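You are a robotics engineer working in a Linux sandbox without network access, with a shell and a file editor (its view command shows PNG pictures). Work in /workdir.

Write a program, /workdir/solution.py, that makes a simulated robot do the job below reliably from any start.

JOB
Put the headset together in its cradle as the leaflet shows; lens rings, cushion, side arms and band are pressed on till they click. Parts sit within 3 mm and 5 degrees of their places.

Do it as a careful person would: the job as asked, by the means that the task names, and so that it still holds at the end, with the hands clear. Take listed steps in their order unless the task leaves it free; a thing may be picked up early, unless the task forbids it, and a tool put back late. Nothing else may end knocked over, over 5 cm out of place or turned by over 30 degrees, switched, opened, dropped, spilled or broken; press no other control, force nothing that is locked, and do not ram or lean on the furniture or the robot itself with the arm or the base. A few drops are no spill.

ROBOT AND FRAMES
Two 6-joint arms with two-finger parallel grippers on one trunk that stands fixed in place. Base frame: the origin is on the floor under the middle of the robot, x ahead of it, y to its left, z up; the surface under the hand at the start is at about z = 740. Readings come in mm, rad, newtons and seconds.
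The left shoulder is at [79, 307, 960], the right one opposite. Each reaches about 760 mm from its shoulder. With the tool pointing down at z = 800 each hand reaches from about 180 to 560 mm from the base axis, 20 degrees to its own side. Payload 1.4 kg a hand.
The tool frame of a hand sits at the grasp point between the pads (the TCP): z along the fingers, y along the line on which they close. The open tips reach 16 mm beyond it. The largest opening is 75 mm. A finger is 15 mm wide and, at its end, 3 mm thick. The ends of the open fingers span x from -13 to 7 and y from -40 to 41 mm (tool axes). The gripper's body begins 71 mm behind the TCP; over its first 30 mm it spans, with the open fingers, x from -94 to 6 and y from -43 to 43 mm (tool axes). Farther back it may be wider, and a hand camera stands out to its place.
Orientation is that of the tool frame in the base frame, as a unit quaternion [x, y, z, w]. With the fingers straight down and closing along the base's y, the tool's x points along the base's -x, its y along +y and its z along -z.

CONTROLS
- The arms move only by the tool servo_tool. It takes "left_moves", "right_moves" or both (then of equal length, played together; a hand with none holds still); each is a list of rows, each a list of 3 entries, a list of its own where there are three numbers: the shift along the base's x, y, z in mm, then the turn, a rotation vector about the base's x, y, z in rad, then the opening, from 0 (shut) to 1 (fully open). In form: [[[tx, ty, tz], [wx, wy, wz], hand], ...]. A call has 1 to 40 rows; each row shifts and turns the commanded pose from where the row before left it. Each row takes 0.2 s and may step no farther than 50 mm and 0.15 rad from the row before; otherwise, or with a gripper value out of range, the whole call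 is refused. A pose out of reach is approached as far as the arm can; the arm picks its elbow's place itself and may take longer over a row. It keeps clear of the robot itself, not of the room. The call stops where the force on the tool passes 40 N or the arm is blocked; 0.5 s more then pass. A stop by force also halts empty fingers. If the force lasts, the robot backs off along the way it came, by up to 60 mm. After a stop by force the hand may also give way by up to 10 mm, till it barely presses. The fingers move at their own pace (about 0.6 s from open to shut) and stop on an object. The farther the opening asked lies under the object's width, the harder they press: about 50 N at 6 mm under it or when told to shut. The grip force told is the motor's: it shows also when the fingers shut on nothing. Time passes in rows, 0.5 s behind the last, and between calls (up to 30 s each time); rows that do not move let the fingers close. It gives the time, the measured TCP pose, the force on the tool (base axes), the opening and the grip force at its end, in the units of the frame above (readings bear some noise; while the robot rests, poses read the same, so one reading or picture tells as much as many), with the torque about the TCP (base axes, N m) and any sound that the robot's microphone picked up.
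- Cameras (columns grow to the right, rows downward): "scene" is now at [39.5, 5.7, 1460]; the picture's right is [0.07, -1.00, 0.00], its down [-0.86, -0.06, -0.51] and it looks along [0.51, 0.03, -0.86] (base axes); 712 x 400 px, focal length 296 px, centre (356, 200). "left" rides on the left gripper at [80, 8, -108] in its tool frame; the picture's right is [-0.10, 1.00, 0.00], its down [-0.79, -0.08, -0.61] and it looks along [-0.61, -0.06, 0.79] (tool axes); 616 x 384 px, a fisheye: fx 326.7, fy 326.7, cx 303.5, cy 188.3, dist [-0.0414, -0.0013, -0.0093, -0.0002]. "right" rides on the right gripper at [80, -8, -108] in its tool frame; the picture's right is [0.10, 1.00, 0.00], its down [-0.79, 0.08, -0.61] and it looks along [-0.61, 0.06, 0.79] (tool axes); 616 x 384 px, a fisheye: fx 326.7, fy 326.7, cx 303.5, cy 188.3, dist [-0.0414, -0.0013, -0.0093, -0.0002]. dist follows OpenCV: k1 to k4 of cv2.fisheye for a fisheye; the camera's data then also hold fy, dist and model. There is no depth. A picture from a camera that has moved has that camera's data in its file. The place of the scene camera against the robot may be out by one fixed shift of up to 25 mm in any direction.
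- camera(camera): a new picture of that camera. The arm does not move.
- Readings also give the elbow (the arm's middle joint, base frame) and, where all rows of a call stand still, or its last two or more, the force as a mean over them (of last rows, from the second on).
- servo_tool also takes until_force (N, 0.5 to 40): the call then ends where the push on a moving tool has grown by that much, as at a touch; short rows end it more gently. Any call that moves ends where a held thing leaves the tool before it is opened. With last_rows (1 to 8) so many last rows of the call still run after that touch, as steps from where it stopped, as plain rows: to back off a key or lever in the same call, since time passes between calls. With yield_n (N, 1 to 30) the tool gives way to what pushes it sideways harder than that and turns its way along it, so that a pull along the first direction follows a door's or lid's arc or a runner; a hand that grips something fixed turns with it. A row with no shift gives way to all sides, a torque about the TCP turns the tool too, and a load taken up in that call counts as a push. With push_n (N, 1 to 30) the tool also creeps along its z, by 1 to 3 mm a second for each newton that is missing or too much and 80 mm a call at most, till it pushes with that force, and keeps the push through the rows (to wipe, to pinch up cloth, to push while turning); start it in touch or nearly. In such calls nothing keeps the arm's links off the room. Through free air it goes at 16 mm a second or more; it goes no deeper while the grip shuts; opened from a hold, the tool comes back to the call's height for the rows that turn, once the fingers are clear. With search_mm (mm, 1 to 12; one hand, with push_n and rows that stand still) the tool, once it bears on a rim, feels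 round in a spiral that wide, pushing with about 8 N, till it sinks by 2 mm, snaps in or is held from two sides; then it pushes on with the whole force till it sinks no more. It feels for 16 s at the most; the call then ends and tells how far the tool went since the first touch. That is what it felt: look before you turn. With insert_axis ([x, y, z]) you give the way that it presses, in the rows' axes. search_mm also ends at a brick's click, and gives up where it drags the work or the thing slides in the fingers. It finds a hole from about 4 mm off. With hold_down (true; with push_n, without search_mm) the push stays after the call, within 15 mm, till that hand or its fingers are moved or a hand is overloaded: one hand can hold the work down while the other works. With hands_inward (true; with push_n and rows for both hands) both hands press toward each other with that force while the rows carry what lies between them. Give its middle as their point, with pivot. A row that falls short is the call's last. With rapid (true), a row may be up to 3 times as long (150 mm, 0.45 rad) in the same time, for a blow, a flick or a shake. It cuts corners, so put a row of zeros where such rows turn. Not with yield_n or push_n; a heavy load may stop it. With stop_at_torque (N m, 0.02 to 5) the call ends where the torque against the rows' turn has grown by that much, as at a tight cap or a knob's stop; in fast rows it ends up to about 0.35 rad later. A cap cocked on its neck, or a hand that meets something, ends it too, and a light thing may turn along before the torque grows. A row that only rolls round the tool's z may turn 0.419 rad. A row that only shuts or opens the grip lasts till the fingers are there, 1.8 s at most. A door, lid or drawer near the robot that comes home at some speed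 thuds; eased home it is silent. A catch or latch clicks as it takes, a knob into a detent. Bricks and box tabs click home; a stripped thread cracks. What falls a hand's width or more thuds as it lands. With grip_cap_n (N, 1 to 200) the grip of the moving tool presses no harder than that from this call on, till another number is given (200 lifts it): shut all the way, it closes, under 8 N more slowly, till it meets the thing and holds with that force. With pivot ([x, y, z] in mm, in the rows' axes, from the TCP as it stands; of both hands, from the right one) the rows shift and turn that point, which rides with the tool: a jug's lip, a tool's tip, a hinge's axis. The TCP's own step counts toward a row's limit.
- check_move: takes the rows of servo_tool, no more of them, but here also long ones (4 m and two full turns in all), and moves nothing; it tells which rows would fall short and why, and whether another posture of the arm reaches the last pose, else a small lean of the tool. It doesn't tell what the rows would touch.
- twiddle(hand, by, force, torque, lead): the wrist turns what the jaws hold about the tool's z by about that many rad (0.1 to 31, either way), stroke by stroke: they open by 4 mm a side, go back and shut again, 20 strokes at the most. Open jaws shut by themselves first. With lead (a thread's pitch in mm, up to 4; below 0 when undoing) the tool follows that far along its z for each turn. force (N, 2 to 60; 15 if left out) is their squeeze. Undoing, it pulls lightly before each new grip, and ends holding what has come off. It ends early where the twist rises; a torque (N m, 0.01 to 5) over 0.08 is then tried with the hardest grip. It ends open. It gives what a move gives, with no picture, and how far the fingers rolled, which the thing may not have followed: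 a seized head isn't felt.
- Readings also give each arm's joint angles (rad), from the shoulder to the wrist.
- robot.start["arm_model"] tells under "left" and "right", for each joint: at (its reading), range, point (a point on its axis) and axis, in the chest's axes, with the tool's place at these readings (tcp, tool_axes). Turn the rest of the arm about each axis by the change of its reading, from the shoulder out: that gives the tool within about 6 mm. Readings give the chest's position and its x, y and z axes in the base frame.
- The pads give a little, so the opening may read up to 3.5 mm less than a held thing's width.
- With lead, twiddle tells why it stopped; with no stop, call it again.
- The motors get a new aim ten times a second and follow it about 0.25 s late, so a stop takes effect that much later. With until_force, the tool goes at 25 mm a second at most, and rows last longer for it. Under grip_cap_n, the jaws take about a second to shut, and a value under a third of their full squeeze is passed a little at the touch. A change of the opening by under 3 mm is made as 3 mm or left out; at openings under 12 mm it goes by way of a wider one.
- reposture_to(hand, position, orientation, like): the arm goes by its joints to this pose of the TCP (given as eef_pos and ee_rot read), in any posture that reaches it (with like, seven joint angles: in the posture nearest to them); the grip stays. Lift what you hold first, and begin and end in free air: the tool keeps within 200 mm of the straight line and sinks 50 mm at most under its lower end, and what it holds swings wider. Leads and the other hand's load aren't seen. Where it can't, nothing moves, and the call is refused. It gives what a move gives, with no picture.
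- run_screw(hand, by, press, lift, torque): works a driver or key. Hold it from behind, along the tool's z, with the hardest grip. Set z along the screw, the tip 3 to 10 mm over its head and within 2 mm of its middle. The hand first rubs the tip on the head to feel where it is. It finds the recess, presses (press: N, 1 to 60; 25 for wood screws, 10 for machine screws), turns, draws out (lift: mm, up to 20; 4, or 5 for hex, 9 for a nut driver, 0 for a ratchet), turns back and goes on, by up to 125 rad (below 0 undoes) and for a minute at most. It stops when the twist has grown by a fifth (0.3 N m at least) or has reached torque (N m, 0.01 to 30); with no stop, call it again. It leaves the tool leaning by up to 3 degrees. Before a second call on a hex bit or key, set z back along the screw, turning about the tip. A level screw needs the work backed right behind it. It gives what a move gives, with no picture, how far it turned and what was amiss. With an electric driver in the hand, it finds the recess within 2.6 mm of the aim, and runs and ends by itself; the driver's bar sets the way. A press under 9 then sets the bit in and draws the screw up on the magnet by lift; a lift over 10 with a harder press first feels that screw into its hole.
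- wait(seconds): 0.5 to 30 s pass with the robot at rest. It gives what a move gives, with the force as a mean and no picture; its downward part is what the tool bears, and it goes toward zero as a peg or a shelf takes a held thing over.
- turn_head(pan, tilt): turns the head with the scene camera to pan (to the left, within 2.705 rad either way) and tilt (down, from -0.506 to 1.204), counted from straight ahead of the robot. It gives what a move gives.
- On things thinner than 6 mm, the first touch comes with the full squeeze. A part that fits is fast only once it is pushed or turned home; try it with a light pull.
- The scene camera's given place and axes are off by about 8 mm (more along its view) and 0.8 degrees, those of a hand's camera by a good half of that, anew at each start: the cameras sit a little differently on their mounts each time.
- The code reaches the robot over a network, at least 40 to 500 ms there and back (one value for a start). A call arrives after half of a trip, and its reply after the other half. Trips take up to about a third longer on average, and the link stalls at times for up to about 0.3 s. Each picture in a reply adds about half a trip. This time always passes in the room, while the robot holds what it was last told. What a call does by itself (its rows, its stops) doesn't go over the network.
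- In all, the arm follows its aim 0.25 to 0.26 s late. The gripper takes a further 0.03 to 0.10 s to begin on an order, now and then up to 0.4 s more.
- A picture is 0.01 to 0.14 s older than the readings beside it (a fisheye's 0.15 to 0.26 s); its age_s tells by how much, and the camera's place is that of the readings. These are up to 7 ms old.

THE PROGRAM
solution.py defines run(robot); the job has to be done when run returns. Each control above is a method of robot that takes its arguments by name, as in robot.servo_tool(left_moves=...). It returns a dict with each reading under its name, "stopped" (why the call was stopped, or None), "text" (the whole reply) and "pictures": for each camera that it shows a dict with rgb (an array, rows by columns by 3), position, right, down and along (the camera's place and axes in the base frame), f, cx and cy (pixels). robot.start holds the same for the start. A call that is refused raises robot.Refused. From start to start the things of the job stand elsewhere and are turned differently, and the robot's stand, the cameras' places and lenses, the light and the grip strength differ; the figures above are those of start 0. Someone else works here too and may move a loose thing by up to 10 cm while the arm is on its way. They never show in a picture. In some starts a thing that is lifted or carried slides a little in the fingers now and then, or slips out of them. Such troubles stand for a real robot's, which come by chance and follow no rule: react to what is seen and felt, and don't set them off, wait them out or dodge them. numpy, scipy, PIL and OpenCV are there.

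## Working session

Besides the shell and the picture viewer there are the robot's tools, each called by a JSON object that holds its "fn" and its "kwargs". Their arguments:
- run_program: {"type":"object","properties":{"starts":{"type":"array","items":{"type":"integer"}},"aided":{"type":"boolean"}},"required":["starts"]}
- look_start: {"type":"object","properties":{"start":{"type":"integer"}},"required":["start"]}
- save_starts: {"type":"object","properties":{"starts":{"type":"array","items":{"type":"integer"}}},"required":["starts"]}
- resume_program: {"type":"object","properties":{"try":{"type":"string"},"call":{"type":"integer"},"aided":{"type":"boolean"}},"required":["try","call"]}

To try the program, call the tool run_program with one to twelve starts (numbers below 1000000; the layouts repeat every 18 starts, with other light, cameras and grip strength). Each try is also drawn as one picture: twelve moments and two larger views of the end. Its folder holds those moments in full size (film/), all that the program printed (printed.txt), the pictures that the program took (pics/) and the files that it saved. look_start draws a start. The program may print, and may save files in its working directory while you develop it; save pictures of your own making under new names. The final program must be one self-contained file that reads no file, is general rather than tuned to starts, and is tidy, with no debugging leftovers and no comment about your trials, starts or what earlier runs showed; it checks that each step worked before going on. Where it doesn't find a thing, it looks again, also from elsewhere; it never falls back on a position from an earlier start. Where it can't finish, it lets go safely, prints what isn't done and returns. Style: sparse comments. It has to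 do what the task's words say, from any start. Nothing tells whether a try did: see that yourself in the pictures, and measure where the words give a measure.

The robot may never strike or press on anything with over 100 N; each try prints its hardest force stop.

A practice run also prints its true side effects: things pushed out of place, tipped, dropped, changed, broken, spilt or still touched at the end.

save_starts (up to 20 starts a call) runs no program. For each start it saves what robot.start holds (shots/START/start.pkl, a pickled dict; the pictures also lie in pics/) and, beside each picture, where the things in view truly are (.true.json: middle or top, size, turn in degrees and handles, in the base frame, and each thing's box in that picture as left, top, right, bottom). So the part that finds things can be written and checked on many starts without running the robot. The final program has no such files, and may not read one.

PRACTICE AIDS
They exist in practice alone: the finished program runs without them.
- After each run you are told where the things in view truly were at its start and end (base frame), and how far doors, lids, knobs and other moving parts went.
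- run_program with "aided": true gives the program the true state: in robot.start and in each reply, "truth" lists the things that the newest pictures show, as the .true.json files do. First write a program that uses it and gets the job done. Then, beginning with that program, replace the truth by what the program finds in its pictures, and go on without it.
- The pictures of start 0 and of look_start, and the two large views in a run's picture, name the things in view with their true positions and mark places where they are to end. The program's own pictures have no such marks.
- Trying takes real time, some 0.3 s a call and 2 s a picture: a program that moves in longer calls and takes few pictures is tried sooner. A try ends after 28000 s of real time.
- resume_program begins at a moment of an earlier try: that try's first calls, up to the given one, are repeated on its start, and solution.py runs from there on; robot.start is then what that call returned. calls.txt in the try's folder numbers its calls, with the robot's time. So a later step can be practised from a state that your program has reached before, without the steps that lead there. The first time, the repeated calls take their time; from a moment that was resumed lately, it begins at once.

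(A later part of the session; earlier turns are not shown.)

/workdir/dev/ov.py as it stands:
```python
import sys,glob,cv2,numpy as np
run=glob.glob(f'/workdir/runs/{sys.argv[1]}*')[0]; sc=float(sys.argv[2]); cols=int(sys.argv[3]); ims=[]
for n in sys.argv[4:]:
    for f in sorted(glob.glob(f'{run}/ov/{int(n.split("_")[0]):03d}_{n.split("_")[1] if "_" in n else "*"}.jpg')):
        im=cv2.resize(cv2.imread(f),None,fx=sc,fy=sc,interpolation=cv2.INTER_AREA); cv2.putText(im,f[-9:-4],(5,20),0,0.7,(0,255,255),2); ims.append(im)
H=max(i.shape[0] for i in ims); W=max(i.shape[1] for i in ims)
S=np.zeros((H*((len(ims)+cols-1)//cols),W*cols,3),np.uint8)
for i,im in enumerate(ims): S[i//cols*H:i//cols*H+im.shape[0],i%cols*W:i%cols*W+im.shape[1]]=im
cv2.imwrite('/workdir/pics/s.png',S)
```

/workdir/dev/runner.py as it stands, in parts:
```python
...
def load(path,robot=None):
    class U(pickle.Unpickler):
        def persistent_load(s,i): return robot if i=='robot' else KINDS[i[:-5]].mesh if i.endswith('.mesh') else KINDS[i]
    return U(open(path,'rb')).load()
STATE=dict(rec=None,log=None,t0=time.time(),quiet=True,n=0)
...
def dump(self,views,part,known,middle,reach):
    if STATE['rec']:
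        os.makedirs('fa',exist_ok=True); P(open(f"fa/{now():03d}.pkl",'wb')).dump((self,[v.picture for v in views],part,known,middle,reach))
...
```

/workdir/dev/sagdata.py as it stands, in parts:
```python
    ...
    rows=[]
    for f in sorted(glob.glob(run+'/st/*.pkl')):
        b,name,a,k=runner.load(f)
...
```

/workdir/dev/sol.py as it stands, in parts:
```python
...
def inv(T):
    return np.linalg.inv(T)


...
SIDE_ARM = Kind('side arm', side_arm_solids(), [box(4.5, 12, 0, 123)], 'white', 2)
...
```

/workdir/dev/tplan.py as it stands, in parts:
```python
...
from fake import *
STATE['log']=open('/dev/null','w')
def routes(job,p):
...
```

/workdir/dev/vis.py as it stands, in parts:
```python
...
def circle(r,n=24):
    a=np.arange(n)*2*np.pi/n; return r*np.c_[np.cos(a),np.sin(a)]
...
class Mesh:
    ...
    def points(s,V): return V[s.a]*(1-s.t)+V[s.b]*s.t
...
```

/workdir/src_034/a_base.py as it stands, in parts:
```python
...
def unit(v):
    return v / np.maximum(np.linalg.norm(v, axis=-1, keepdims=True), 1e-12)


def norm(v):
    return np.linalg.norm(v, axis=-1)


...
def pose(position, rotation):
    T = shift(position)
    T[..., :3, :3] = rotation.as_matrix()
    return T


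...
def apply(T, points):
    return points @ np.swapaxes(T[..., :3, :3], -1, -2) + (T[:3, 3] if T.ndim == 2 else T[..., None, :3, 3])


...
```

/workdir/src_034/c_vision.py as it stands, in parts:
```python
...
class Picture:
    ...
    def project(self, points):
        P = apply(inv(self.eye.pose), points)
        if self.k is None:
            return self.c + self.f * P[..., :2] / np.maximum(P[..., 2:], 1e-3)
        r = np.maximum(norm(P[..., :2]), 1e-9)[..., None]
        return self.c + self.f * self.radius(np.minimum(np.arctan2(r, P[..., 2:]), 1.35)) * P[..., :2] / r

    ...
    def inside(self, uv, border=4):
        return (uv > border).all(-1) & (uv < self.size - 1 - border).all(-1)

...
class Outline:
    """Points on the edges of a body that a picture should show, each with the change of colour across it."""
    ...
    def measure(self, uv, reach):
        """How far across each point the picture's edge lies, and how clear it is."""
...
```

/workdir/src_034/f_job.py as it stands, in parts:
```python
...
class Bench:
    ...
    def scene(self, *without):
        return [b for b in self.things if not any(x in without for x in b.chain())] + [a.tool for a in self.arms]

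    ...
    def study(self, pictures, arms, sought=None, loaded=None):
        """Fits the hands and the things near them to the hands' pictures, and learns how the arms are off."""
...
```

```bash
cd /workdir && ./nv 034_start87 150 'settle|find|lifted|checkpoint|hunt|fallen|lean|study' | cut -c1-140 | head -130
```

```text
[152] close 0.97
[154] at grasp [0 -0.2 1.3 -0 0.2 0.1] [4.8, -2.6, -0.2]
[155] width 8.10 8.80 [0 -0.8 1.4 -0.2 0 -0 ]
[157] lookouts 23 [10 1 3 5] [2.9 2.9 3.6 3.6]
[158] watching [265.7 65.4 189 ]
[160] seen [-2.6 0.7 70.8 1.4 1.5 1.6] 0.15/76 0.87/82 blur 2.91 [-2 2.1 1.9 -1.7 1.1 -0 ]
[161] watching [287 -75.7 138.5]
[163] seen [-1.8 -0.4 71 0.9 1.3 0.7] 0.43/75 0.87/71 blur 1.86 [-1.2 -1.4 0.4 0.9 -0.2 0.5]
[168] seen [4.9 -0.5 34.7 -0.2 -0.9 2 ] 0.54/76 0.88/36 blur 0.93 [0.3 0.2 -0.6 -1.2 0 -1.6]
[172] before [-0.1 0.5 28.3 -0 0 0.1]
[176] seen [-0 1 18.4 -0.1 -0.1 0.6] 0.48/64 0.77/28 blur 1.13 [0.3 0.1 -0.4 -0.2 -0.1 -0.2]
[180] seen [0.2 0.9 13.4 -0 -0.4 1 ] 0.41/59 0.74/26 blur 1.30 [0.1 0 -0.1 -0.2 -0 -0.2]
[183] seen [0.1 0.9 12.1 0.1 -0.4 1.2] 0.36/57 0.72/25 blur 1.46 [0 0 -0 -0.2 -0.1 -0.2]
[184] -- again
[189] seen [-5.5 3 16.2 -0.5 5.8 2.5] 0.27/67 0.69/34 blur 3.98 [3.2 1.7 -2.7 -1.3 4.5 0.2]
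[190] watching [288.8 2 267.7]
[192] seen [-4.2 3.5 15.7 -0.6 4.8 2.4] 0.33/61 0.64/44 blur 3.67 [-1.2 1.1 0.3 -0.6 -1.2 0.4]
[193] watching [269.3 -68.4 270.4]
[195] seen [-3.5 1.7 14.7 -1.9 4.5 2.6] 0.49/59 0.59/34 blur 3.49 [-0.4 -1.4 1 0.7 -0.5 -0.6]
[199] before [-4.7 0.5 23.5 -0.3 1.2 1.1]
[203] seen [-2.5 1.2 13.1 -0.3 2.8 -0.7] 0.33/66 0.22/30 blur 6.83 [0 -0 -0 0 0 0]
[204] -- again
[205] watching [250.1 -138.2 271.1]
[210] seen [3.2 5.2 39.2 3.1 -1.4 -2.3] 0.39/77 0.37/69 blur 7.72 [0 -0 0 0 -0 0]
[211] watching [275.9 73.4 267.8]
[213] seen [7.1 6.7 39.4 4 -3.6 -3 ] 0.29/77 0.59/61 blur 4.24 [-3.1 1.3 1.9 -0.2 -2.1 1.2]
[214] watching [211.2 -199.5 139.8]
[216] seen [7.3 7.2 39.2 4.2 -3.6 -2.9] 0.29/77 0.16/59 blur 7.59 [0 0 -0 -0 -0 0]
[217] watching [309.4 -77 220.7]
[219] seen [11.7 7.8 40.9 4.4 -7.3 -2.9] 0.16/71 0.54/60 blur 4.10 [-4.3 1 1.9 -0.4 -3.7 0.3]
[220] watching [207.4 -194.5 268.6]
[222] seen [11.5 12.9 43.7 6.5 -8.1 -2 ] 0.20/78 0.69/65 blur 3.27 [-1.1 4 -1.3 -2.2 -0.7 0.6]
[223] watching [319.7 2.9 221.2]
[223] TROUBLE the side arm could not be made out in the hand 
[226] lookouts 25 [7 0 14 2] [1.6 1.8 2.3 2.4]
[227] watching [270 4.6 191 ]
[229] seen [3.5 8 73 1.5 1.9 0.4] 0.20/80 0.75/65 blur 4.04 [6.5 -0.2 0.1 -0 4 -0.4]
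[230] watching [286.7 -73 141.8]
[232] seen [5.3 3.2 65.2 -0.6 0.7 -1.3] 0.20/75 0.79/70 blur 3.99 [2.4 -4.2 6.9 3 -1.3 -0.1]
[233] watching [263.6 66.1 189.1]
[235] seen [-6 -4.6 63.1 -4.6 2.9 -1.5] 0.15/73 0.88/85 blur 3.55 [8.9 -7.3 -3.7 3.3 2 -2.4]
[243] seen [0.7 -9 33.7 -1 -0.4 -0.3] 0.16/76 0.05/32 blur 3.89 [0 -0 0 0 0 0]
[244] watching [283.9 3.9 272.2]
[246] seen [1.4 -9.1 33.9 -1.1 -0.4 -0.4] 0.16/78 0.17/44 blur 3.98 [0 0 0 -0 -0 -0]
[247] watching [260.3 -143.1 143.5]
[249] seen [9.8 -11.1 34.6 -1.7 -4 -0.3] 0.12/68 0.57/35 blur 4.92 [-6.4 -1.2 4.9 0.4 -3.5 -0.4]
[250] watching [272.2 -63.4 273.5]
[252] seen [11.1 -10 36.8 -1.3 -3.6 -0.1] 0.22/71 0.59/40 blur 4.27 [-2.2 1.9 -1.6 -0.8 0.4 0.2]
[253] watching [256.1 -140.2 270.3]
[255] seen [12.2 -5.4 42.7 1.7 -3.3 1.8] 0.18/73 0.68/65 blur 3.46 [-4 5.2 -3.2 -3.1 0.6 0.3]
[256] watching [283.4 71.1 269.8]
[256] TROUBLE the side arm could not be made out in the hand 
[259] lookouts 25 [8 0 15 3] [1.7 1.9 2 2.5]
[260] watching [270.1 3.3 192.1]
[262] seen [-1.1 -4.7 71.8 -0.7 1.1 -1.3] 0.17/73 0.92/83 blur 1.86 [0.6 -1.2 -1.7 0.8 1.2 0.3]
[263] watching [289.4 -72 143.2]
[265] seen [-0.6 -5.7 73.1 -0.9 1 -2.2] 0.50/76 0.81/64 blur 1.71 [-0.6 -0.9 -1 0.8 -0 0.5]
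[270] seen [-1.9 -2.7 32.8 -0 0.1 -0.2] 0.33/79 0.89/34 blur 1.83 [0.7 0.2 -0.7 -0.3 0.1 -0.2]
[271] watching [267.7 66.3 192.1]
[273] seen [-2.4 -3.4 32.9 -0.7 0.5 -0.3] 0.28/81 0.75/42 blur 1.76 [0.6 -0.9 -0.8 0.5 0.5 -0.1]
[274] watching [284.8 3.5 271.3]
[276] seen [-1.8 -3.8 32.7 -0.8 0.5 -0.7] 0.30/80 0.55/58 blur 1.65 [0.2 -0.2 -0 0.2 0.1 0.2]
[277] watching [273 -67.9 273.4]
[279] seen [-0.9 -2.8 33.5 -0.6 0 -0.3] 0.42/81 0.64/60 blur 1.59 [-0.9 0.8 0.1 -0.5 -0.6 -0 ]
[282] before [0.6 0.1 29.4 0.1 -0.2 0.2]
[286] seen [-0.4 0.5 19.8 0.3 -0.5 -0.4] 0.56/65 0.57/34 blur 1.08 [0.4 -0 -0.4 0.5 0 0.7]
[291] seen [-0.6 0.4 2.5 0.4 -0.5 0.1] 0.32/50 0.64/23 blur 1.34 [0 0 -0 -0.1 -0.2 -0.1]
[292] -- again
[297] seen [-1.5 7.8 28.5 1.5 0.2 0.7] 0.41/78 0.15/56 blur 3.40 [0 0 0 0 -0 -0]
[298] watching [257.6 -141.8 142.7]
[300] seen [-1.5 7.8 28.5 1.5 0.2 0.7] 0.41/80 0.18/31 blur 2.54 [0 -0 0 -0 -0 0]
[301] watching [250.4 -138.3 274.5]
[303] seen [-6.4 8.2 22.3 2.1 0.6 0.2] 0.41/75 0.24/44 blur 7.11 [-0 0 -0 -0 -0 -0]
[304] watching [280.9 69.7 270.1]
[306] seen [-6.3 8.4 22.2 2.2 0.6 0.2] 0.38/78 0.08/39 blur 7.15 [-0 -0 -0 0 -0 -0]
[307] watching [208.5 -196.3 268.1]
[309] seen [-6.3 8.1 22.7 2.1 0.6 0.1] 0.46/81 0.13/51 blur 7.20 [-0 0 0 0 -0 -0]
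[310] watching [214.4 -199.9 142.9]
[310] TROUBLE the side arm could not be made out in the hand 
[325] FOUND 0.75 [497.4 272.2 836 ] [-0.1 0 1 ] True
[325] side arm left 2.68 21 0 direct
[328] close 0.60
[331] at grasp [-0.4 0 1 0.4 -0 0.4] [-2.0, -1.0, 0.5]
[332] width 8.10 8.80 [-0.4 0.5 1 0.4 -0.1 0.5]
[334] lookouts 25 [1 5 6 18] [2.5 2.8 2.8 3.1]
[335] watching [286.9 -72.4 144.7]
[337] seen [2.6 3.1 71.9 0.4 -0.1 1.2] 0.56/81 0.72/69 blur 0.91 [-0.5 0.9 0.3 -1.3 -0.2 -1.4]
[341] seen [-0.3 -0.5 30.7 0 0.1 -0 ] 0.53/84 0.88/32 blur 0.95 [0.5 0.3 -0.1 -0.2 0.5 0.1]
[341] before [-0.3 -0.5 30.7 0 0.1 -0 ]
[345] seen [-0.4 -0.2 15.8 -0.3 0.4 0 ] 0.60/69 0.79/24 blur 1 [0.8 -0.2 -0.3 0.1 0.5 -0.1]
[349] seen [-0.4 -0.2 1 -0 0.2 0.1] 0.43/57 0.84/14 blur 1.27 [0.1 0 -0.1 -0.1 0 -0.1]
[350] heard snap
[351] opened [-1.7 1.1 0.4 0 0.2 0.1]
[357] refound slotted block [-7.8 17.4 -4.4]
[357] side arm right 3.13 63 0 direct
[361] close 0.87
[364] at grasp [0.1 -0.3 1.3 0.1 -0.1 -0 ] [-3.0, -1.3, 1.5]
[365] width 23.20 24.10 [0.4 -0.2 0.3 0.1 -0.1 -0 ]
[367] lookouts 36 [11 7 0 9] [0.2 0.5 1.3 1.4]
[368] watching [-76.2 -221.3 227.8]
[370] seen [1.2 -0.8 73.9 0.2 -0.5 -2.7] 0.82/75 0.63/84 blur 0.87 [0.7 -1.7 -0.6 2.6 -0.9 0.2]
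[374] seen [-0.6 -0.4 32.7 -0.1 -0.3 1.4] 0.83/83 0.68/85 blur 0.77 [-0.1 0.4 0.3 -0.9 -0.4 -0.4]
[378] before [-0.3 -1.1 29.2 -0.2 0.4 -0.1]
[382] seen [0.6 0.1 20.8 0.7 0.3 0.2] 0.83/108 0.77/74 blur 0.70 [0.2 0.2 -0.5 -0.5 0.6 -0.1]
[386] seen [-0.3 0.5 1.1 0.5 0.5 0.2] 0.79/101 0.73/52 blur 0.98 [0.2 0.1 -0.5 -0.3 0.4 -0.1]
[387] heard snap
[388] opened [-0.3 -3.5 -1 -0.4 0.6 -0.5]
[392] refound band [5.9 -14.8 0.4]
[392] band right 4.48 27 0 direct
[395] close 0.85
[398] at grasp [-0.7 1 0.8 -0.2 0 0.1] [-3.2, -0.6, 1.4]
[399] width 41.60 42.60 [1.2 0.5 2.2 -0.1 -0.2 0 ]
[401] lookouts 36 [18 2 16 0] [14.9 15.2 15.4 15.6]
[402] watching [-270.9 -78.9 119.9]
[404] seen [3.8 0.6 46.8 2 1 -1.1] 0.78/87 0.83/154 blur 1.81 [-2.4 -1.8 2 0.7 -1.7 -0.9]
[410] seen [-0.3 -0.3 29.7 -0.3 0.6 -0.2] 0.75/83 0.77/153 blur 1.61 [-0.1 0.4 0.3 -0.2 -0.1 0.2]
[414] before [-0 -0.5 30.6 -0.1 0.2 -0.2]
[418] seen [-0.2 0.6 23 0.4 -0.2 0.3] 0.77/83 0.79/165 blur 1.78 [-0 0.2 -0 -0.1 -0.2 0.1]
[423] seen [0.6 -1.8 1.3 -0.5 0.4 0.1] 0.79/80 0.76/169 blur 2.01 [0.1 0.2 -0 -0.1 -0.1 0.1]
[424] heard snap
[425] opened [0.6 -5.1 2.2 -0.5 -0.3 -0.1]
[428] end 1790s real, 244s cpu
```

View /workdir/runs/034_start87/film.png

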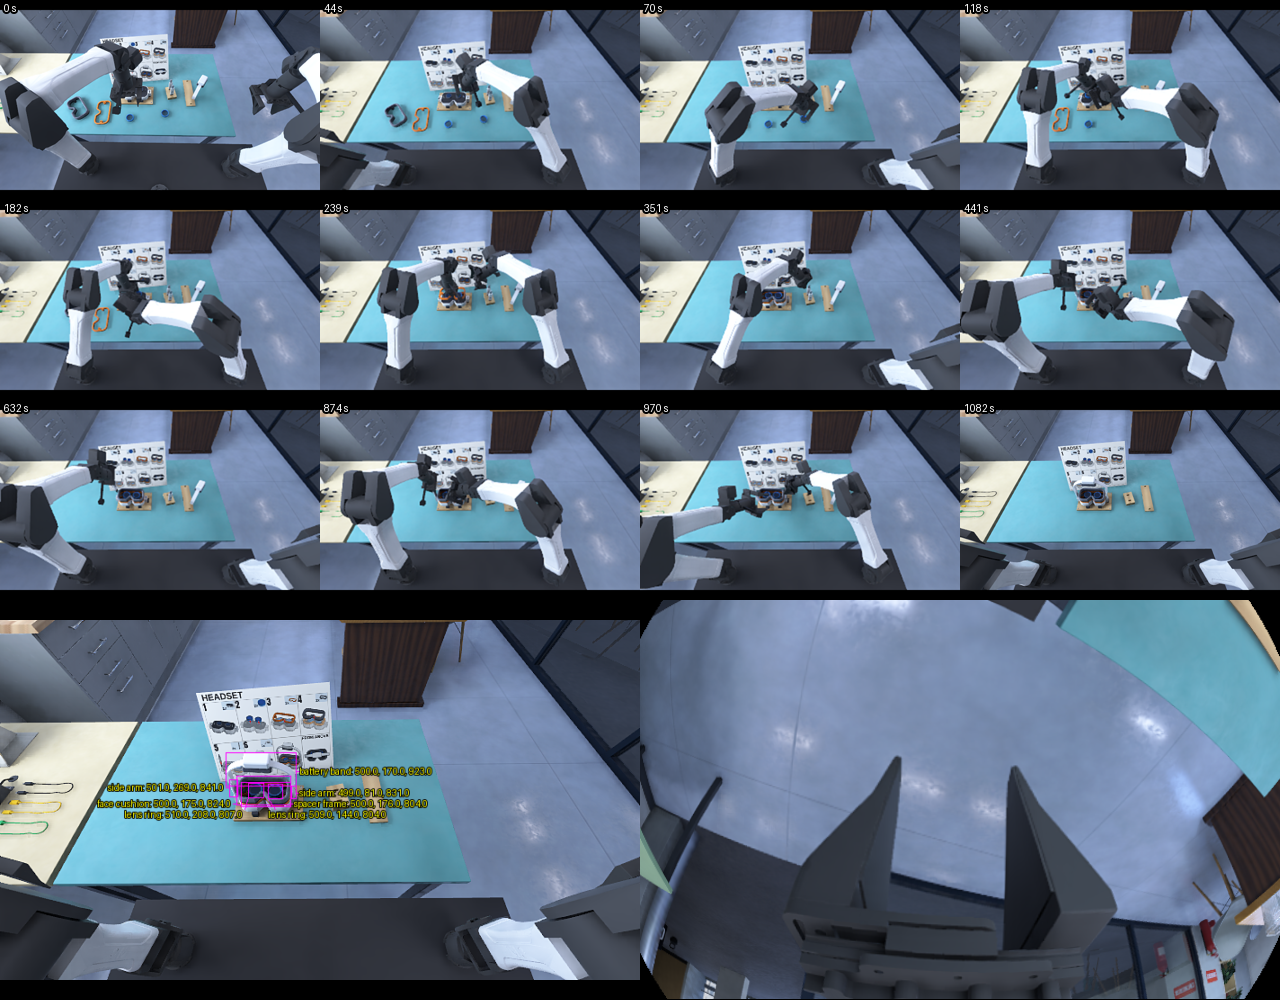

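```bash
cd /workdir && python3 dev/ov.py 034_start87 0.62 2 160 183 291
```

```text
(no output)
```

View /workdir/pics/s.png

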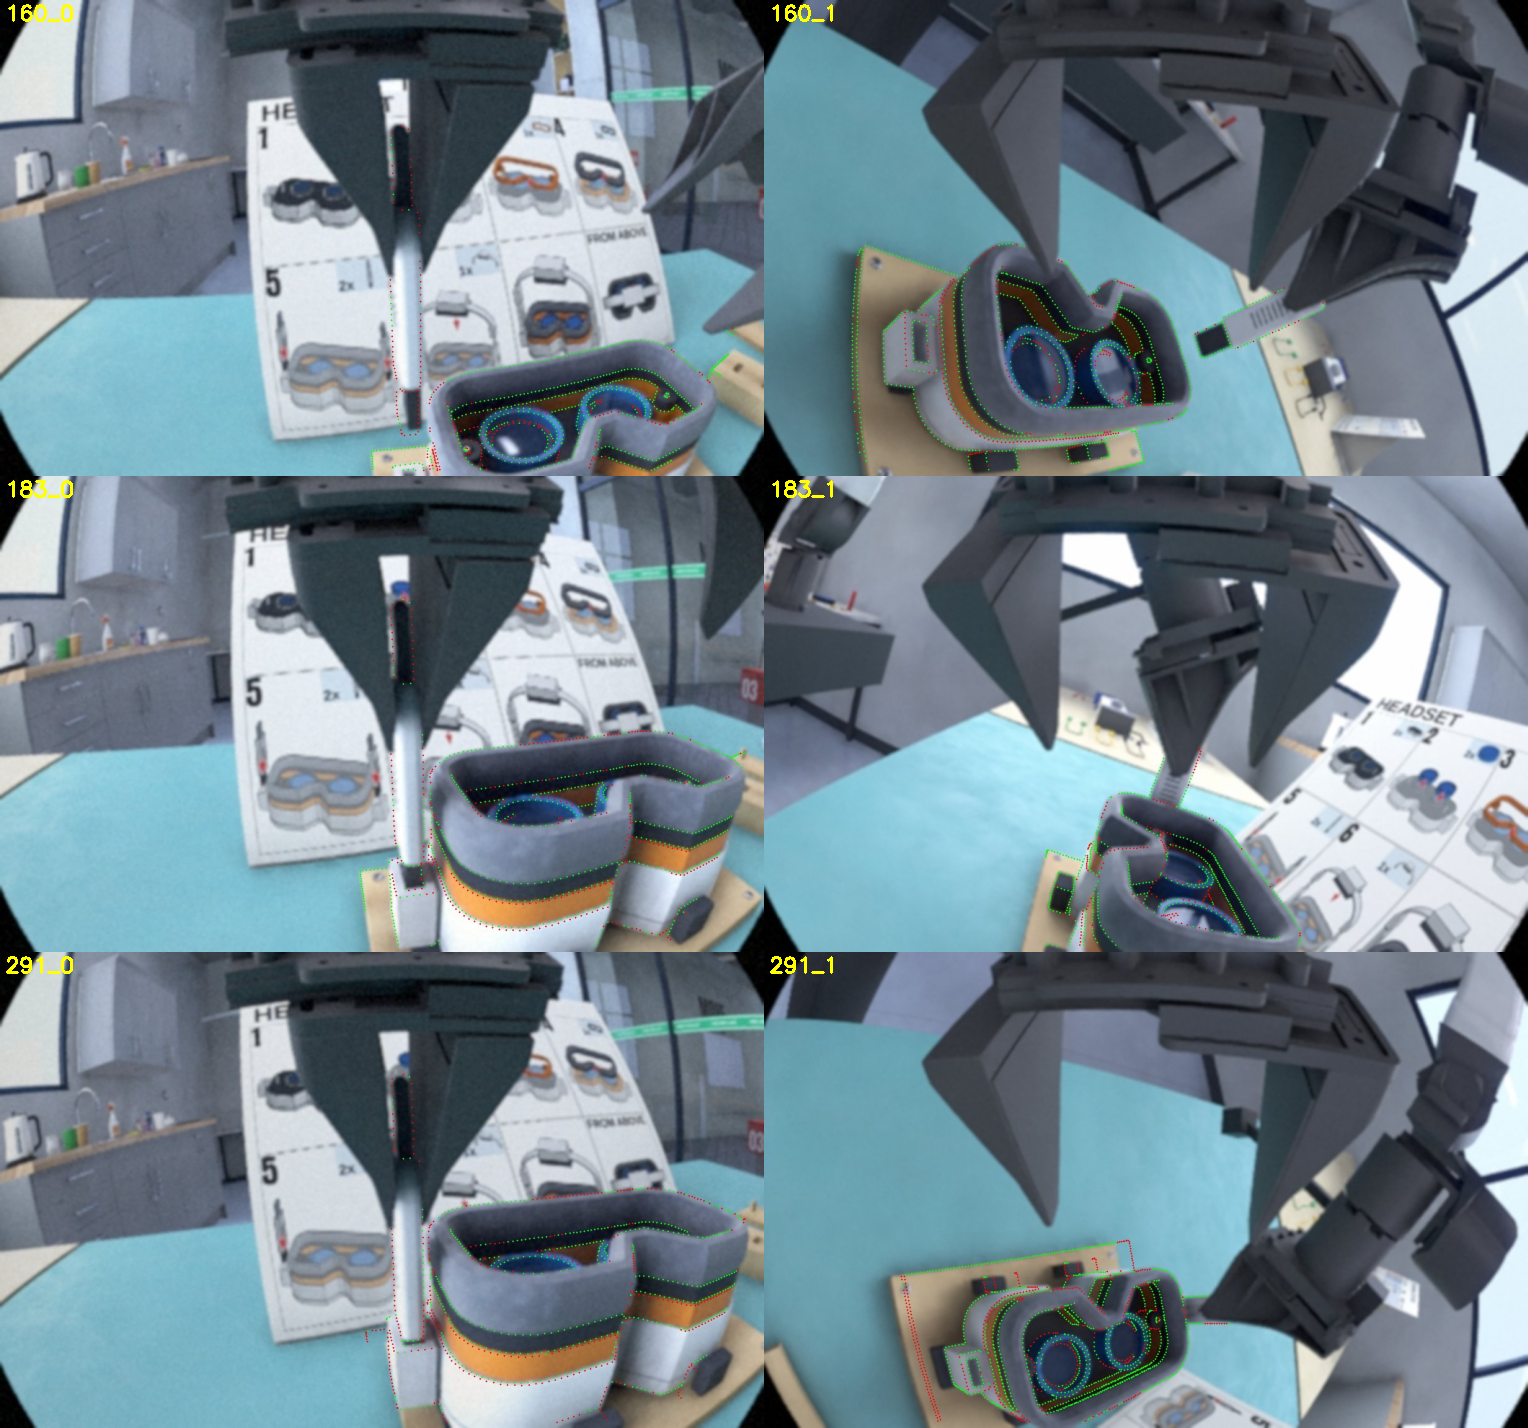

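```bash
cd /workdir && W=260 ./nv 034_start87 172 'settle|find|checkpoint|hunt|fallen|watching' | head -42 | cut -c1-250; echo; W=260 ./nv 034_start87 335 'settle|find|checkpoint|hunt|fallen|watching|lean|seen' | grep study | cut -c1-220
```

```text
[172] before [-0.1 0.5 28.3 -0 0 0.1]
[176] study {cradle: 0.93/50 0.94/70, visor: 0.52/93 0.54/42, spacer: 0.77/94 0.73/51, cushio: 0.77/536 0.78/408, side a: 0.48/64 0.74/28, lens r: 0.65/43 0.64/39} [0.5 1.5 0.9 -0 0.1 0.1] [0.2 -0.2 0 0 -0 -0.1]
[176] seen [-0 1 18.4 -0.1 -0.1 0.6] 0.48/64 0.77/28 blur 1.13 [0.3 0.1 -0.4 -0.2 -0.1 -0.2]
[176] lean 11.46 2 [-0 1 18.4 -0.1 -0.1 0.6] [0.1, -0.2, 0.7]
[176] lean 11.46 2 [-0 1 18.4 -0.1 -0.1 0.6] [0.1, -0.2, 0.7]
[177] lean 7.79 2 [-0.2 0.1 14.8 -0.2 -0.1 0.3] [-0.7, -0.7, 2.1]
[177] lean 7.79 2 [-0.2 0.1 14.8 -0.2 -0.1 0.3] [-0.7, -0.7, 2.1]
[180] study {cradle: 0.95/51 0.95/69, visor: 0.51/102 0.52/42, spacer: 0.76/99 0.68/62, cushio: 0.81/499 0.79/408, side a: 0.41/59 0.72/26, lens r: 0.71/38 0.57/40} [0.6 1.9 0.5 0 0 0.3] [-0.6 -0.2 0.3 -0 0 0.1]
[180] seen [0.2 0.9 13.4 -0 -0.4 1 ] 0.41/59 0.74/26 blur 1.30 [0.1 0 -0.1 -0.2 -0 -0.2]
[180] lean 6.51 2 [0.2 0.9 13.4 -0 -0.4 1 ] [-0.5, -0.4, 3.6]
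[180] lean 6.51 2 [0.2 0.9 13.4 -0 -0.4 1 ] [-0.5, -0.4, 3.6]
[183] study {cradle: 0.92/40 0.98/70, visor: 0.50/95 0.42/45, spacer: 0.79/100 0.83/53, cushio: 0.79/499 0.79/403, side a: 0.36/57 0.69/25, lens r: 0.68/37 0.68/39} [1.4 1 1.4 0 -0.1 0.2] [-0.3 -0 -0 0.1 -0 -0 ]
[183] seen [0.1 0.9 12.1 0.1 -0.4 1.2] 0.36/57 0.72/25 blur 1.46 [0 0 -0 -0.2 -0.1 -0.2]
[184] -- again
[189] study {cradle: 0.48/24 0.18/91, visor: 0.25/89 0.29/50, spacer: 0.55/98 0.71/71, cushio: 0.81/513 0.83/419, side a: 0.27/67 0.72/34, lens r: 0.65/43 0.57/43} [1.8 1.1 -13.4 -3.1 1.1 0.4] [1.5 1.2 -3.4 -3.2 0.8 0 ]
[189] seen [-5.5 3 16.2 -0.5 5.8 2.5] 0.27/67 0.69/34 blur 3.98 [3.2 1.7 -2.7 -1.3 4.5 0.2]
[192] study {cradle: 0.53/22 0.27/214, visor: 0.40/86 0.58/159, spacer: 0.69/108 0.92/171, cushio: 0.78/516 0.82/476, side a: 0.33/61 0.69/44, lens r: 0.66/45 0.73/87} [0.9 0.7 -2.6 -1.6 0.5 -0.1] [0.8 9 -2.2 -3.4 1.1 0.1]
[192] seen [-4.2 3.5 15.7 -0.6 4.8 2.4] 0.33/61 0.64/44 blur 3.67 [-1.2 1.1 0.3 -0.6 -1.2 0.4]
[195] study {cradle: 0.43/20 0.54/195, visor: 0.36/85 0.66/195, spacer: 0.72/102 0.92/191, cushio: 0.82/510 0.83/513, side a: 0.49/59 0.51/33, lens r: 0.68/44 0.81/74} [0.9 0.9 -1.4 -0.9 0.2 0.1] [2.9 -0.6 -0.5 -1.3 0.2 -0 ]
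[195] seen [-3.5 1.7 14.7 -1.9 4.5 2.6] 0.49/59 0.59/34 blur 3.49 [-0.4 -1.4 1 0.7 -0.5 -0.6]
[199] before [-4.7 0.5 23.5 -0.3 1.2 1.1]
[203] study {cradle: 0.41/36 0.57/228, visor: 0.56/110 0.58/184, spacer: 0.87/81 0.91/220, cushio: 0.83/482 0.84/500, side a: 0.33/66 0.24/30, lens r: 0.62/42 0.80/73} [4.9 -0 -3.2 -0.8 2.1 -0 ] [4.6 -1.1 0.9 -0.8 1.6 0 ]
[203] seen [-2.5 1.2 13.1 -0.3 2.8 -0.7] 0.33/66 0.22/30 blur 6.83 [0 -0 -0 0 0 0]
[204] -- again
[210] study {cradle: 0.17/28 0.90/257, visor: 0.12/78 0.07/154, spacer: 0.11/109 0.11/109, cushio: 0.16/525 0.13/555, side a: 0/0 0.92/101, lens r: 0.11/39 0.03/65} [0 0.4 -1.3 0.6 0.2 0.1] [-0.2 -1 -0.5 -0.2 0.2 0.1]
[210] seen [3.2 5.2 39.2 3.1 -1.4 -2.3] 0.39/77 0.37/69 blur 7.72 [0 -0 0 0 -0 0]
[213] study {cradle: 0.36/13 0.87/279, visor: 0.15/76 0.07/206, spacer: 0.12/82 0.07/132, cushio: 0.18/560 0.15/489, side a: 0.29/77 0.66/61, lens r: 0.07/57 0.09/75} [0.6 0.7 -0.8 0.4 -0 0.1] [-0.6 -2 -1 0.6 0.1 -0.2]
[213] seen [7.1 6.7 39.4 4 -3.6 -3 ] 0.29/77 0.59/61 blur 4.24 [-3.1 1.3 1.9 -0.2 -2.1 1.2]
[216] study {cradle: 0.39/27 0.80/244, visor: 0.13/97 0.05/94, spacer: 0.27/88 0.06/74, cushio: 0.18/570 0.15/533, side a: 0.29/77 0.23/59, lens r: 0.04/53 0/0} [0.7 0.5 -0.3 0.4 -0.1 0.4] [3 -1.3 0.2 0.6 1.2 0.5]
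[216] seen [7.3 7.2 39.2 4.2 -3.6 -2.9] 0.29/77 0.16/59 blur 7.59 [0 0 -0 -0 -0 0]
[219] study {cradle: 0.25/20 0.63/174, visor: 0.15/79 0.23/63, spacer: 0.11/86 0.15/65, cushio: 0.15/566 0.18/445, side a: 0.16/71 0.57/60, lens r: 0.04/53 0.01/66} [-0 0.4 0.1 0.1 -0 0.1] [1.8 0.5 -0.1 0.1 0.1 -0.1]
[219] seen [11.7 7.8 40.9 4.4 -7.3 -2.9] 0.16/71 0.54/60 blur 4.10 [-4.3 1 1.9 -0.4 -3.7 0.3]
[222] study {cradle: 0.17/16 0.95/277, visor: 0.09/80 0.08/107, spacer: 0.21/76 0.15/101, cushio: 0.19/570 0.15/500, side a: 0/0 0.75/36, lens r: 0.04/55 0.11/54} [-0.4 1.3 0.8 0.1 -0 0 ] [0.3 0.8 -0.2 -0.2 -0 0 ]
[222] seen [11.5 12.9 43.7 6.5 -8.1 -2 ] 0.20/78 0.69/65 blur 3.27 [-1.1 4 -1.3 -2.2 -0.7 0.6]
[223] TROUBLE the side arm could not be made out in the hand 
[226] lookouts 25 [7 0 14 2] [1.6 1.8 2.3 2.4]
[229] study {cradle: 0.04/23 0.77/119, visor: 0.16/67 0.05/169, spacer: 0.15/42 0.05/136, cushio: 0.14/446 0.10/362, side a: 0.20/80 0.74/65, lens r: 0.07/64 0.07/88} [-0.1 -0.8 1.7 -0.9 -0.1 -0.1] [-0.8 1.6 2 0.5 -0.2 0.3]
[229] seen [3.5 8 73 1.5 1.9 0.4] 0.20/80 0.75/65 blur 4.04 [6.5 -0.2 0.1 -0 4 -0.4]
[232] study {cradle: 0.11/22 0.14/80, visor: 0.14/67 0.32/47, spacer: 0.08/40 0.88/69, cushio: 0.18/455 0.80/418, side a: 0.20/75 0.81/71, lens r: 0.09/69 0.70/40} [-0.1 -0.9 -0.6 -0.1 -0 -0.1] [-0 -7.9 -1.3 -1.7 -0.5 -0.5]
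[232] seen [5.3 3.2 65.2 -0.6 0.7 -1.3] 0.20/75 0.79/70 blur 3.99 [2.4 -4.2 6.9 3 -1.3 -0.1]
[235] study {cradle: 0.07/18 0.34/171, visor: 0.18/72 0.65/200, spacer: 0.10/37 0.91/118, cushio: 0.20/450 0.83/468, side a: 0.15/73 0.89/84, lens r: 0.13/66 0.78/76} [-1.1 -0.6 -0.3 -0 0 0 ] [-2.6 -6 -1 -2 -0.2 -0.3]
[235] seen [-6 -4.6 63.1 -4.6 2.9 -1.5] 0.15/73 0.88/85 blur 3.55 [8.9 -7.3 -3.7 3.3 2 -2.4]

[337] study {cradle: 0.10/49 0.56/102, visor: 0.42/141 0.19/50, spacer: 0.78/148 0.79/69, cushio: 0.76/502 0.81/412, side a: 0.56/81 0.72/69, lens r: 0.81/78 0.62/43} [0.4 2.4 -2.6 -0.7 -0.1 -0.4] [0.2 -3 -1 -0.8 -0 0 ]
[341] study {cradle: 0.24/95 0.57/103, visor: 0.43/166 0.15/50, spacer: 0.77/106 0.85/66, cushio: 0.85/594 0.82/415, side a: 0.53/84 0.90/32, lens r: 0.85/69 0.65/44} [0.4 -0.8 -1.2 -0.3 -0 -0 ] [-0.2 -0.4 0.3 -0.2 0 0.1
[345] study {cradle: 0.23/112 0.54/103, visor: 0.40/162 0.15/51, spacer: 0.78/95 0.85/61, cushio: 0.83/605 0.79/416, side a: 0.60/69 0.81/24, lens r: 0.90/68 0.64/44} [0.4 -0.7 -1.1 -0.5 -0.1 0 ] [-0 0 0.2 -0.4 0.1 0.1]
[349] study {cradle: 0.28/135 0.53/104, visor: 0.43/156 0.19/52, spacer: 0.71/94 0.83/66, cushio: 0.80/580 0.78/417, side a: 0.43/57 0.85/15, lens r: 0.91/65 0.65/44} [1.4 -1.3 -0.1 -0.5 -0.1 -0.1] [-0.2 -0.2 0 -0.2 0 0.
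[357] study {cradle: 0/16, visor: 0.05/69, spacer: 0.10/42, cushio: 0.28/164, side a: 0.92/99} [-0.6 -1.5 2.9 1.3 -0.5 -0.2]
[361] study {cradle: 0.64/210, visor: 0.33/81, spacer: 0.63/96, cushio: 0.59/311, side a: 0.77/89} [3.7 6.5 0.6 -0.7 -0.8 -0.3]
[370] study {cradle: 0/0 0.61/186, visor: 0.57/1 0.66/137, spacer: 0.93/19 0.79/104, cushio: 0.85/232 0.80/609, side a: 0.82/75 0.65/84, lens r: 0.62/28 0.75/49} [-0.3 1.1 -0.2 -0.9 0.5 -0.8] [2.3 1.5 -0.7 -1.5 -1 -0.8]
[374] study {cradle: 0.61/32 0.56/181, visor: 0.39/12 0.68/123, spacer: 0.73/35 0.80/98, cushio: 0.85/182 0.81/606, side a: 0.83/83 0.70/85, lens r: 0/0 0.84/49} [-0.6 -1.4 1 -0.5 -0.3 -0 ] [0.1 0.3 0.1 -0.2 0.2 -0.4]
[382] study {cradle: 0.42/39 0.55/181, visor: 0.54/44 0.64/129, spacer: 0.80/52 0.84/105, cushio: 0.75/135 0.81/610, side a: 0.83/108 0.77/74, lens r: 0/0 0.77/48} [1 -2.6 -0.2 1 0.2 -0 ] [-0.6 -0.2 -0.5 -0.1 0 -0.2]
[386] study {cradle: 0.21/81 0.56/183, visor: 0.70/63 0.67/117, spacer: 0.66/47 0.88/104, cushio: 0.74/126 0.80/608, side a: 0.79/101 0.75/52, lens r: 0/0 0.90/49} [-0.4 1.7 1.3 1.4 -0.2 -0.5] [-0.4 2 -0.1 0.1 0.1 0.1]
[392] study {} [-0.7 0.6 1.6 0.5 -0.2 -0 ]
[395] study {} [-0.1 0.5 1.8 0.2 -0.2 -0 ]
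[404] study {cradle: 0/0 0.84/120, visor: 0/0 0.36/32, spacer: 0/0 0.89/66, cushio: 0/0 0.73/313, band: 0.78/87 0.85/153, side a: 0/0 0.95/55, lens r: 0/0 0.98/22} [0.3 1.5 -3.6 0.1 -0.4 0.2] [0.1 9.6 -4.6 -0.6 -0 0 ]
[410] study {cradle: 0/0 0.83/118, visor: 0/0 0.36/31, spacer: 0/0 0.85/71, cushio: 0/0 0.74/296, band: 0.75/83 0.76/153, side a: 0/0 0.96/56, lens r: 0/0 0.95/19} [-0.8 0.6 -1.6 -0.2 -0.3 0.1] [-0.1 0.2 -1.7 -0.4 0 0.1]
[418] study {cradle: 0/0 0.87/117, visor: 0/0 0.52/32, spacer: 0/0 0.85/66, cushio: 0/0 0.75/282, band: 0.77/83 0.79/165, side a: 0/0 0.92/54, lens r: 0/0 0.99/19} [-0.4 0.7 -1.3 -0.2 -0.1 0.2] [-0.2 -0.4 -1.5 -0.3 -0 0.
[423] study {cradle: 0/0 0.87/121, visor: 0/0 0.67/27, spacer: 0/0 0.83/46, cushio: 0/0 0.83/264, band: 0.79/80 0.79/169, side a: 0/0 0.79/34, lens r: 0/0 0.93/19} [1.4 1.9 -2.1 -0.4 -0 0.3] [-0 0.9 -1.9 -0.1 0.1 0.1]
```

```bash
cd /workdir && cat dev/raw.py; python3 - <<'E'
import cv2,numpy as np
ims=[]
for n in ('160_0','176_0','337_0'):
    im=cv2.imread(f'/workdir/runs/034_start87/ov/{n}.jpg'); ims.append(cv2.resize(im[150:720,560:760],None,fx=2,fy=2,interpolation=cv2.INTER_CUBIC))
cv2.imwrite('/workdir/pics/s.png',np.hstack(ims))
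E
```

```text
# raw.py RUN scale cols call_idx[:x0,y0,x1,y1] ... : raw pictures out of the study dumps
import sys,glob; sys.path.insert(0,'/workdir/dev')
from runner import *
run=glob.glob(f'/workdir/runs/{sys.argv[1]}*')[0]; sc=float(sys.argv[2]); cols=int(sys.argv[3]); ims=[]
for n in sys.argv[4:]:
    n,*crop=n.split(':'); c,i=map(int,n.split('_'))
    im=load(f'{run}/st/{c:03d}.pkl')[2][0][i].data['rgb'][::-1,::-1,::-1]
    if crop: x0,y0,x1,y1=map(int,crop[0].split(',')); im=im[y0:y1,x0:x1]
    im=cv2.resize(np.ascontiguousarray(im),None,fx=sc,fy=sc,interpolation=cv2.INTER_CUBIC); cv2.putText(im,n,(5,20),0,0.7,(0,255,255),2); ims.append(im)
H=max(i.shape[0] for i in ims); W=max(i.shape[1] for i in ims)
S=np.zeros((H*((len(ims)+cols-1)//cols),W*cols,3),np.uint8)
for i,im in enumerate(ims): S[i//cols*H:i//cols*H+im.shape[0],i%cols*W:i%cols*W+im.shape[1]]=im
cv2.imwrite('/workdir/pics/s.png',S)
```

View /workdir/pics/s.png

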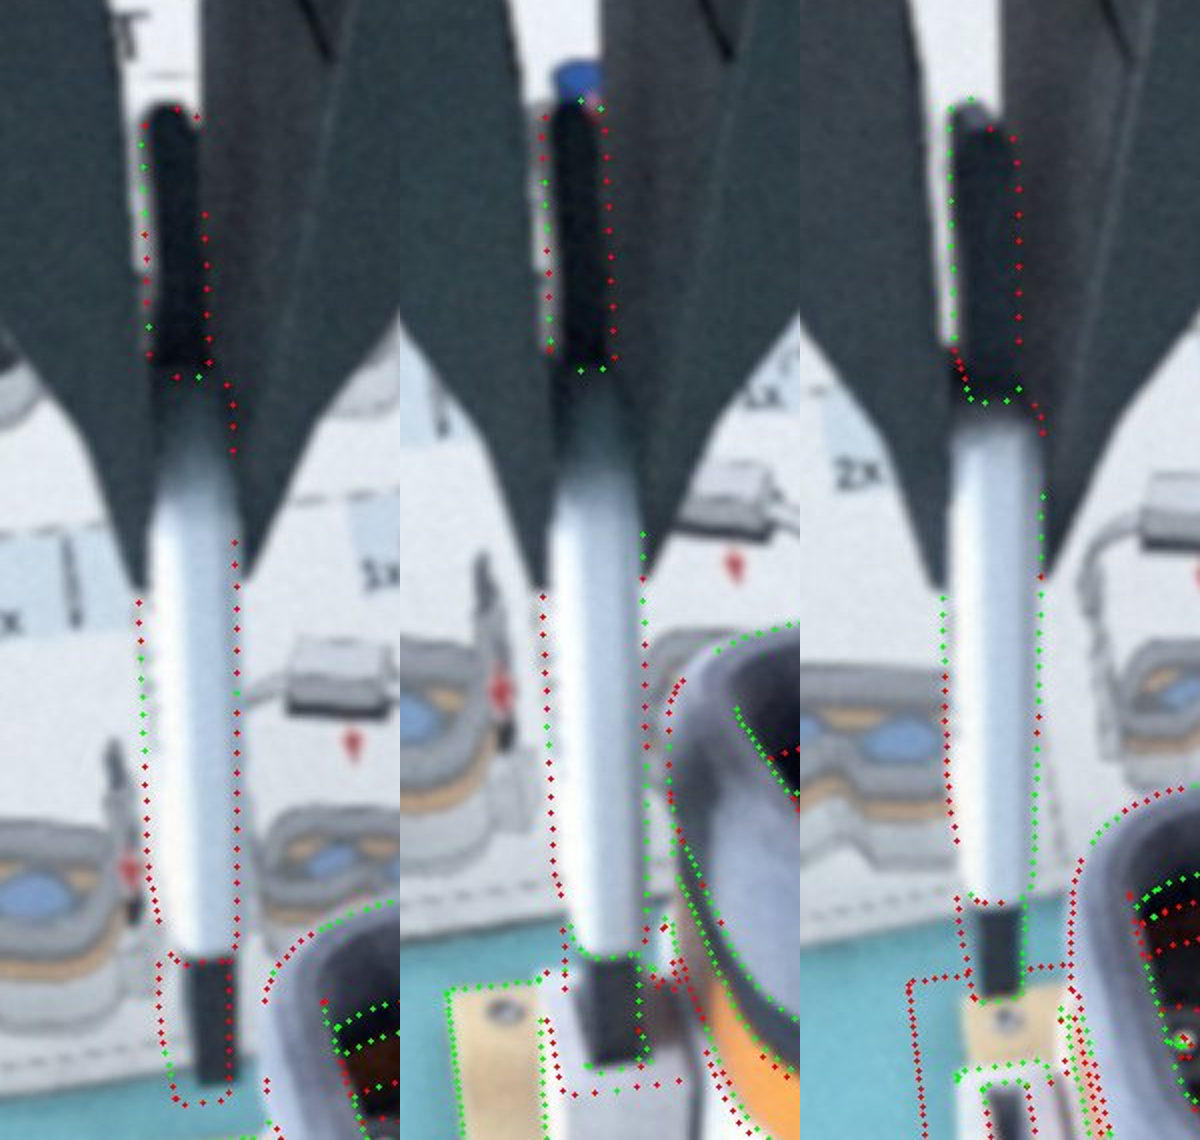

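```bash
cd /workdir && cat > /tmp/plug.py <<'E'
import sys,glob; sys.path.insert(0,'/workdir/dev')
from runner import *
STATE['log']=open('/dev/null','w')
ims=[]
for run in sorted(glob.glob('/workdir/runs/034_start*')):
    n=0
    for f in sorted(glob.glob(run+'/st/*.pkl')):
        job,name,a,k=load(f)
        held=[x.held for x in job.arms if x.held and x.held.kind is SIDE_ARM]
        if not held or len(a[0])<2: continue
        b=held[0]
        if b.pose[2,3]<740+54+6: continue
        fit=job.study(*a,**k)
        for p in a[0]:
            c=p.project(apply(b.pose,np.array([0,0,14.]))); d=norm(apply(b.pose,np.array([0,0,14.]))-p.eye.pose[:3,3])
            v=unit(apply(inv(b.pose),p.eye.pose[:3,3]))
            if abs(v[0])>0.35 or not p.inside(c,25): continue
            s=12*d/200; h=int(100/s*1.2)
            M=np.array([[-s,0,100+s*c[0]],[0,-s,120+s*c[1]]]); M[:,:]*=1; s2=s/2.4
            M=np.array([[-s2,0,100+s2*c[0]],[0,-s2,120+s2*c[1]]])
            im=cv2.warpAffine(p.data['rgb'],M,(200,240),flags=cv2.INTER_CUBIC)
            o=Outline(p,b,job.scene()); uv=p.project(apply(b.pose,o.points))
            for u in uv@M[:,:2].T+M[:,2]: cv2.circle(im,tuple(u.round().astype(int)),1,(255,0,0),-1)
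            cv2.putText(im,f'{run[-2:]} {f[-7:-4]} {v[0]:.2f}',(3,14),0,0.45,(255,255,0),1); ims.append(im); n+=1
        if n>=2: break
print(len(ims))
ims=ims[:21]; ims+= [0*ims[0]]*(-len(ims)%7)
cv2.imwrite('/workdir/pics/s.png',np.vstack([np.hstack(ims[i:i+7]) for i in range(0,len(ims),7)])[...,::-1])
E
python3 /tmp/plug.py
```

```text
23
```

View /workdir/pics/s.png

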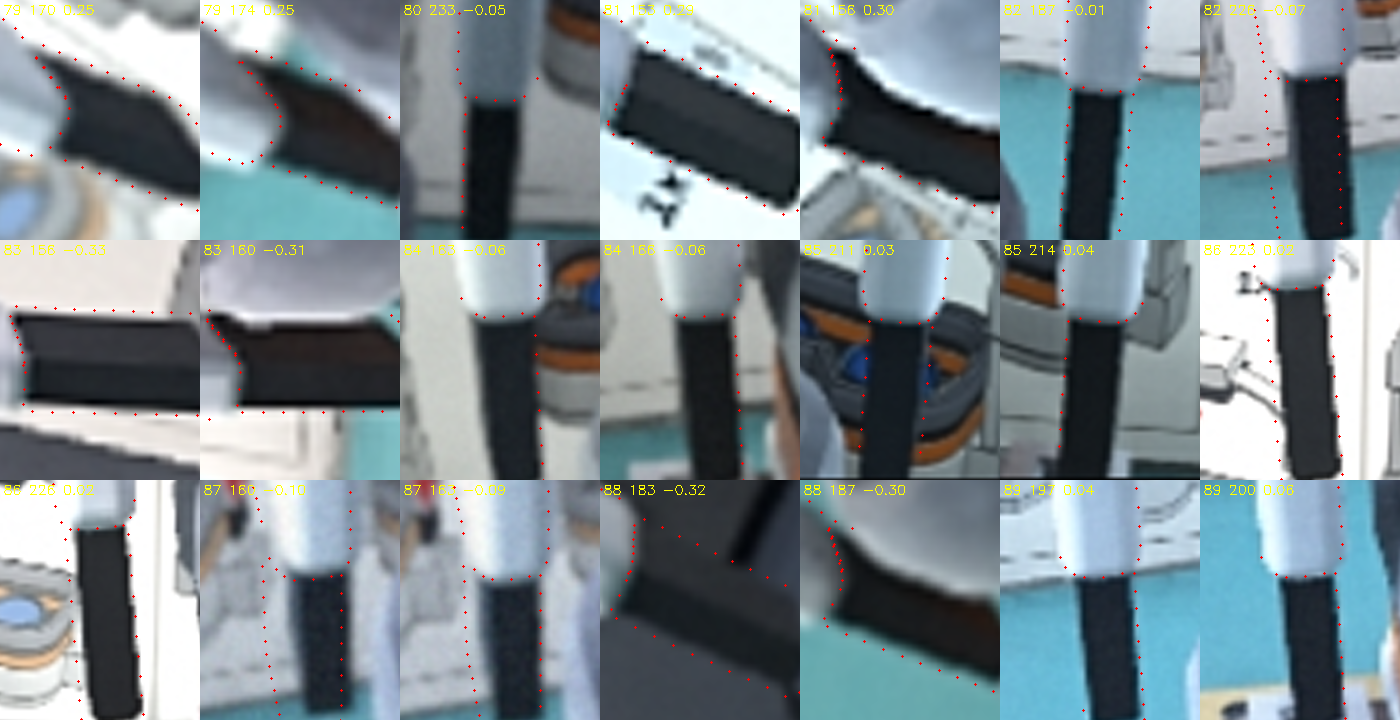

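```bash
cd /workdir && cat > /tmp/plug2.py <<'E'
import sys,glob; sys.path.insert(0,'/workdir/dev')
from runner import *
from multiprocessing import Pool
def one(run):
    STATE['log']=open('/dev/null','w'); out=[]
    for f in sorted(glob.glob(run+'/st/*.pkl')):
        job,name,a,k=load(f)
        held=[x.held for x in job.arms if x.held and x.held.kind is SIDE_ARM]
        if not held or len(a[0])<2: continue
        b=held[0]
        if b.pose[2,3]<740+54+3: continue
        fit=job.study(*a,**k)
        for p in a[0]:
            o=Outline(p,b,job.scene()); P=apply(b.pose,o.points); uv=p.project(P); off,w=o.measure(uv,3)
            v=unit(apply(inv(b.pose),p.eye.pose[:3,3])[:2]); n=np.array([-v[1],v[0]])
            mm=norm(P-p.eye.pose[:3,3])/p.f
            for tag,sel in (('plug',(o.points[:,2]>2)&(o.points[:,2]<22)),('body',(o.points[:,2]>28)&(o.points[:,2]<90))):
                sel=sel&(w>0.6)&(o.outward!=0)
                side=o.points[:,:2]@n
                l,r=sel&(side>2),sel&(side<-2)
                if l.sum()>=3 and r.sum()>=3:
                    g=-off*o.outward*mm
                    out.append((tag,abs(n[0]),abs(n[1]),np.median(g[l])+np.median(g[r]),mm.mean()))
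    return out
if __name__=='__main__':
    R=sum(Pool(4).map(one,sorted(glob.glob('/workdir/runs/034_start*')+glob.glob('/workdir/runs/029_start*'))),[])
    pickle.dump(R,open('/tmp/R.pkl','wb'))
    for tag in ('plug','body'):
        A=np.array([r[1:] for r in R if r[0]==tag])
        for lo,hi in ((0,.2),(.2,.5),(.5,.8),(.8,.95),(.95,.99),(.99,1.01)):
            s=(A[:,0]>=lo)&(A[:,0]<hi)
            if s.any(): print(tag,lo,hi,s.sum(),np.percentile(A[s,2],[25,50,75]).round(2).tolist(),A[s,3].mean().round(2))
E
nproc; time python3 /tmp/plug2.py
```

```text
2
plug 0 0.2 37 [0.19, 0.26, 0.4] 0.66
plug 0.2 0.5 24 [0.4, 0.69, 0.94] 0.92
plug 0.5 0.8 1 [1.13, 1.13, 1.13] 1.05
plug 0.8 0.95 12 [1.02, 1.27, 1.47] 0.83
plug 0.95 0.99 17 [0.78, 1.2, 1.38] 0.68
plug 0.99 1.01 29 [1.09, 1.15, 1.55] 0.48
body 0 0.2 65 [-0.04, 0.09, 0.29] 0.68
body 0.2 0.5 62 [0.07, 0.46, 0.96] 0.94
body 0.5 0.8 4 [-0.32, -0.14, 0.47] 0.99
body 0.8 0.95 18 [-0.21, 0.39, 1.05] 0.81
body 0.95 0.99 31 [-0.73, -0.26, 0.7] 0.62
body 0.99 1.01 34 [-0.6, -0.21, 0.01] 0.45
real	2m41.819s
user	3m52.990s
sys	0m6.012s
```

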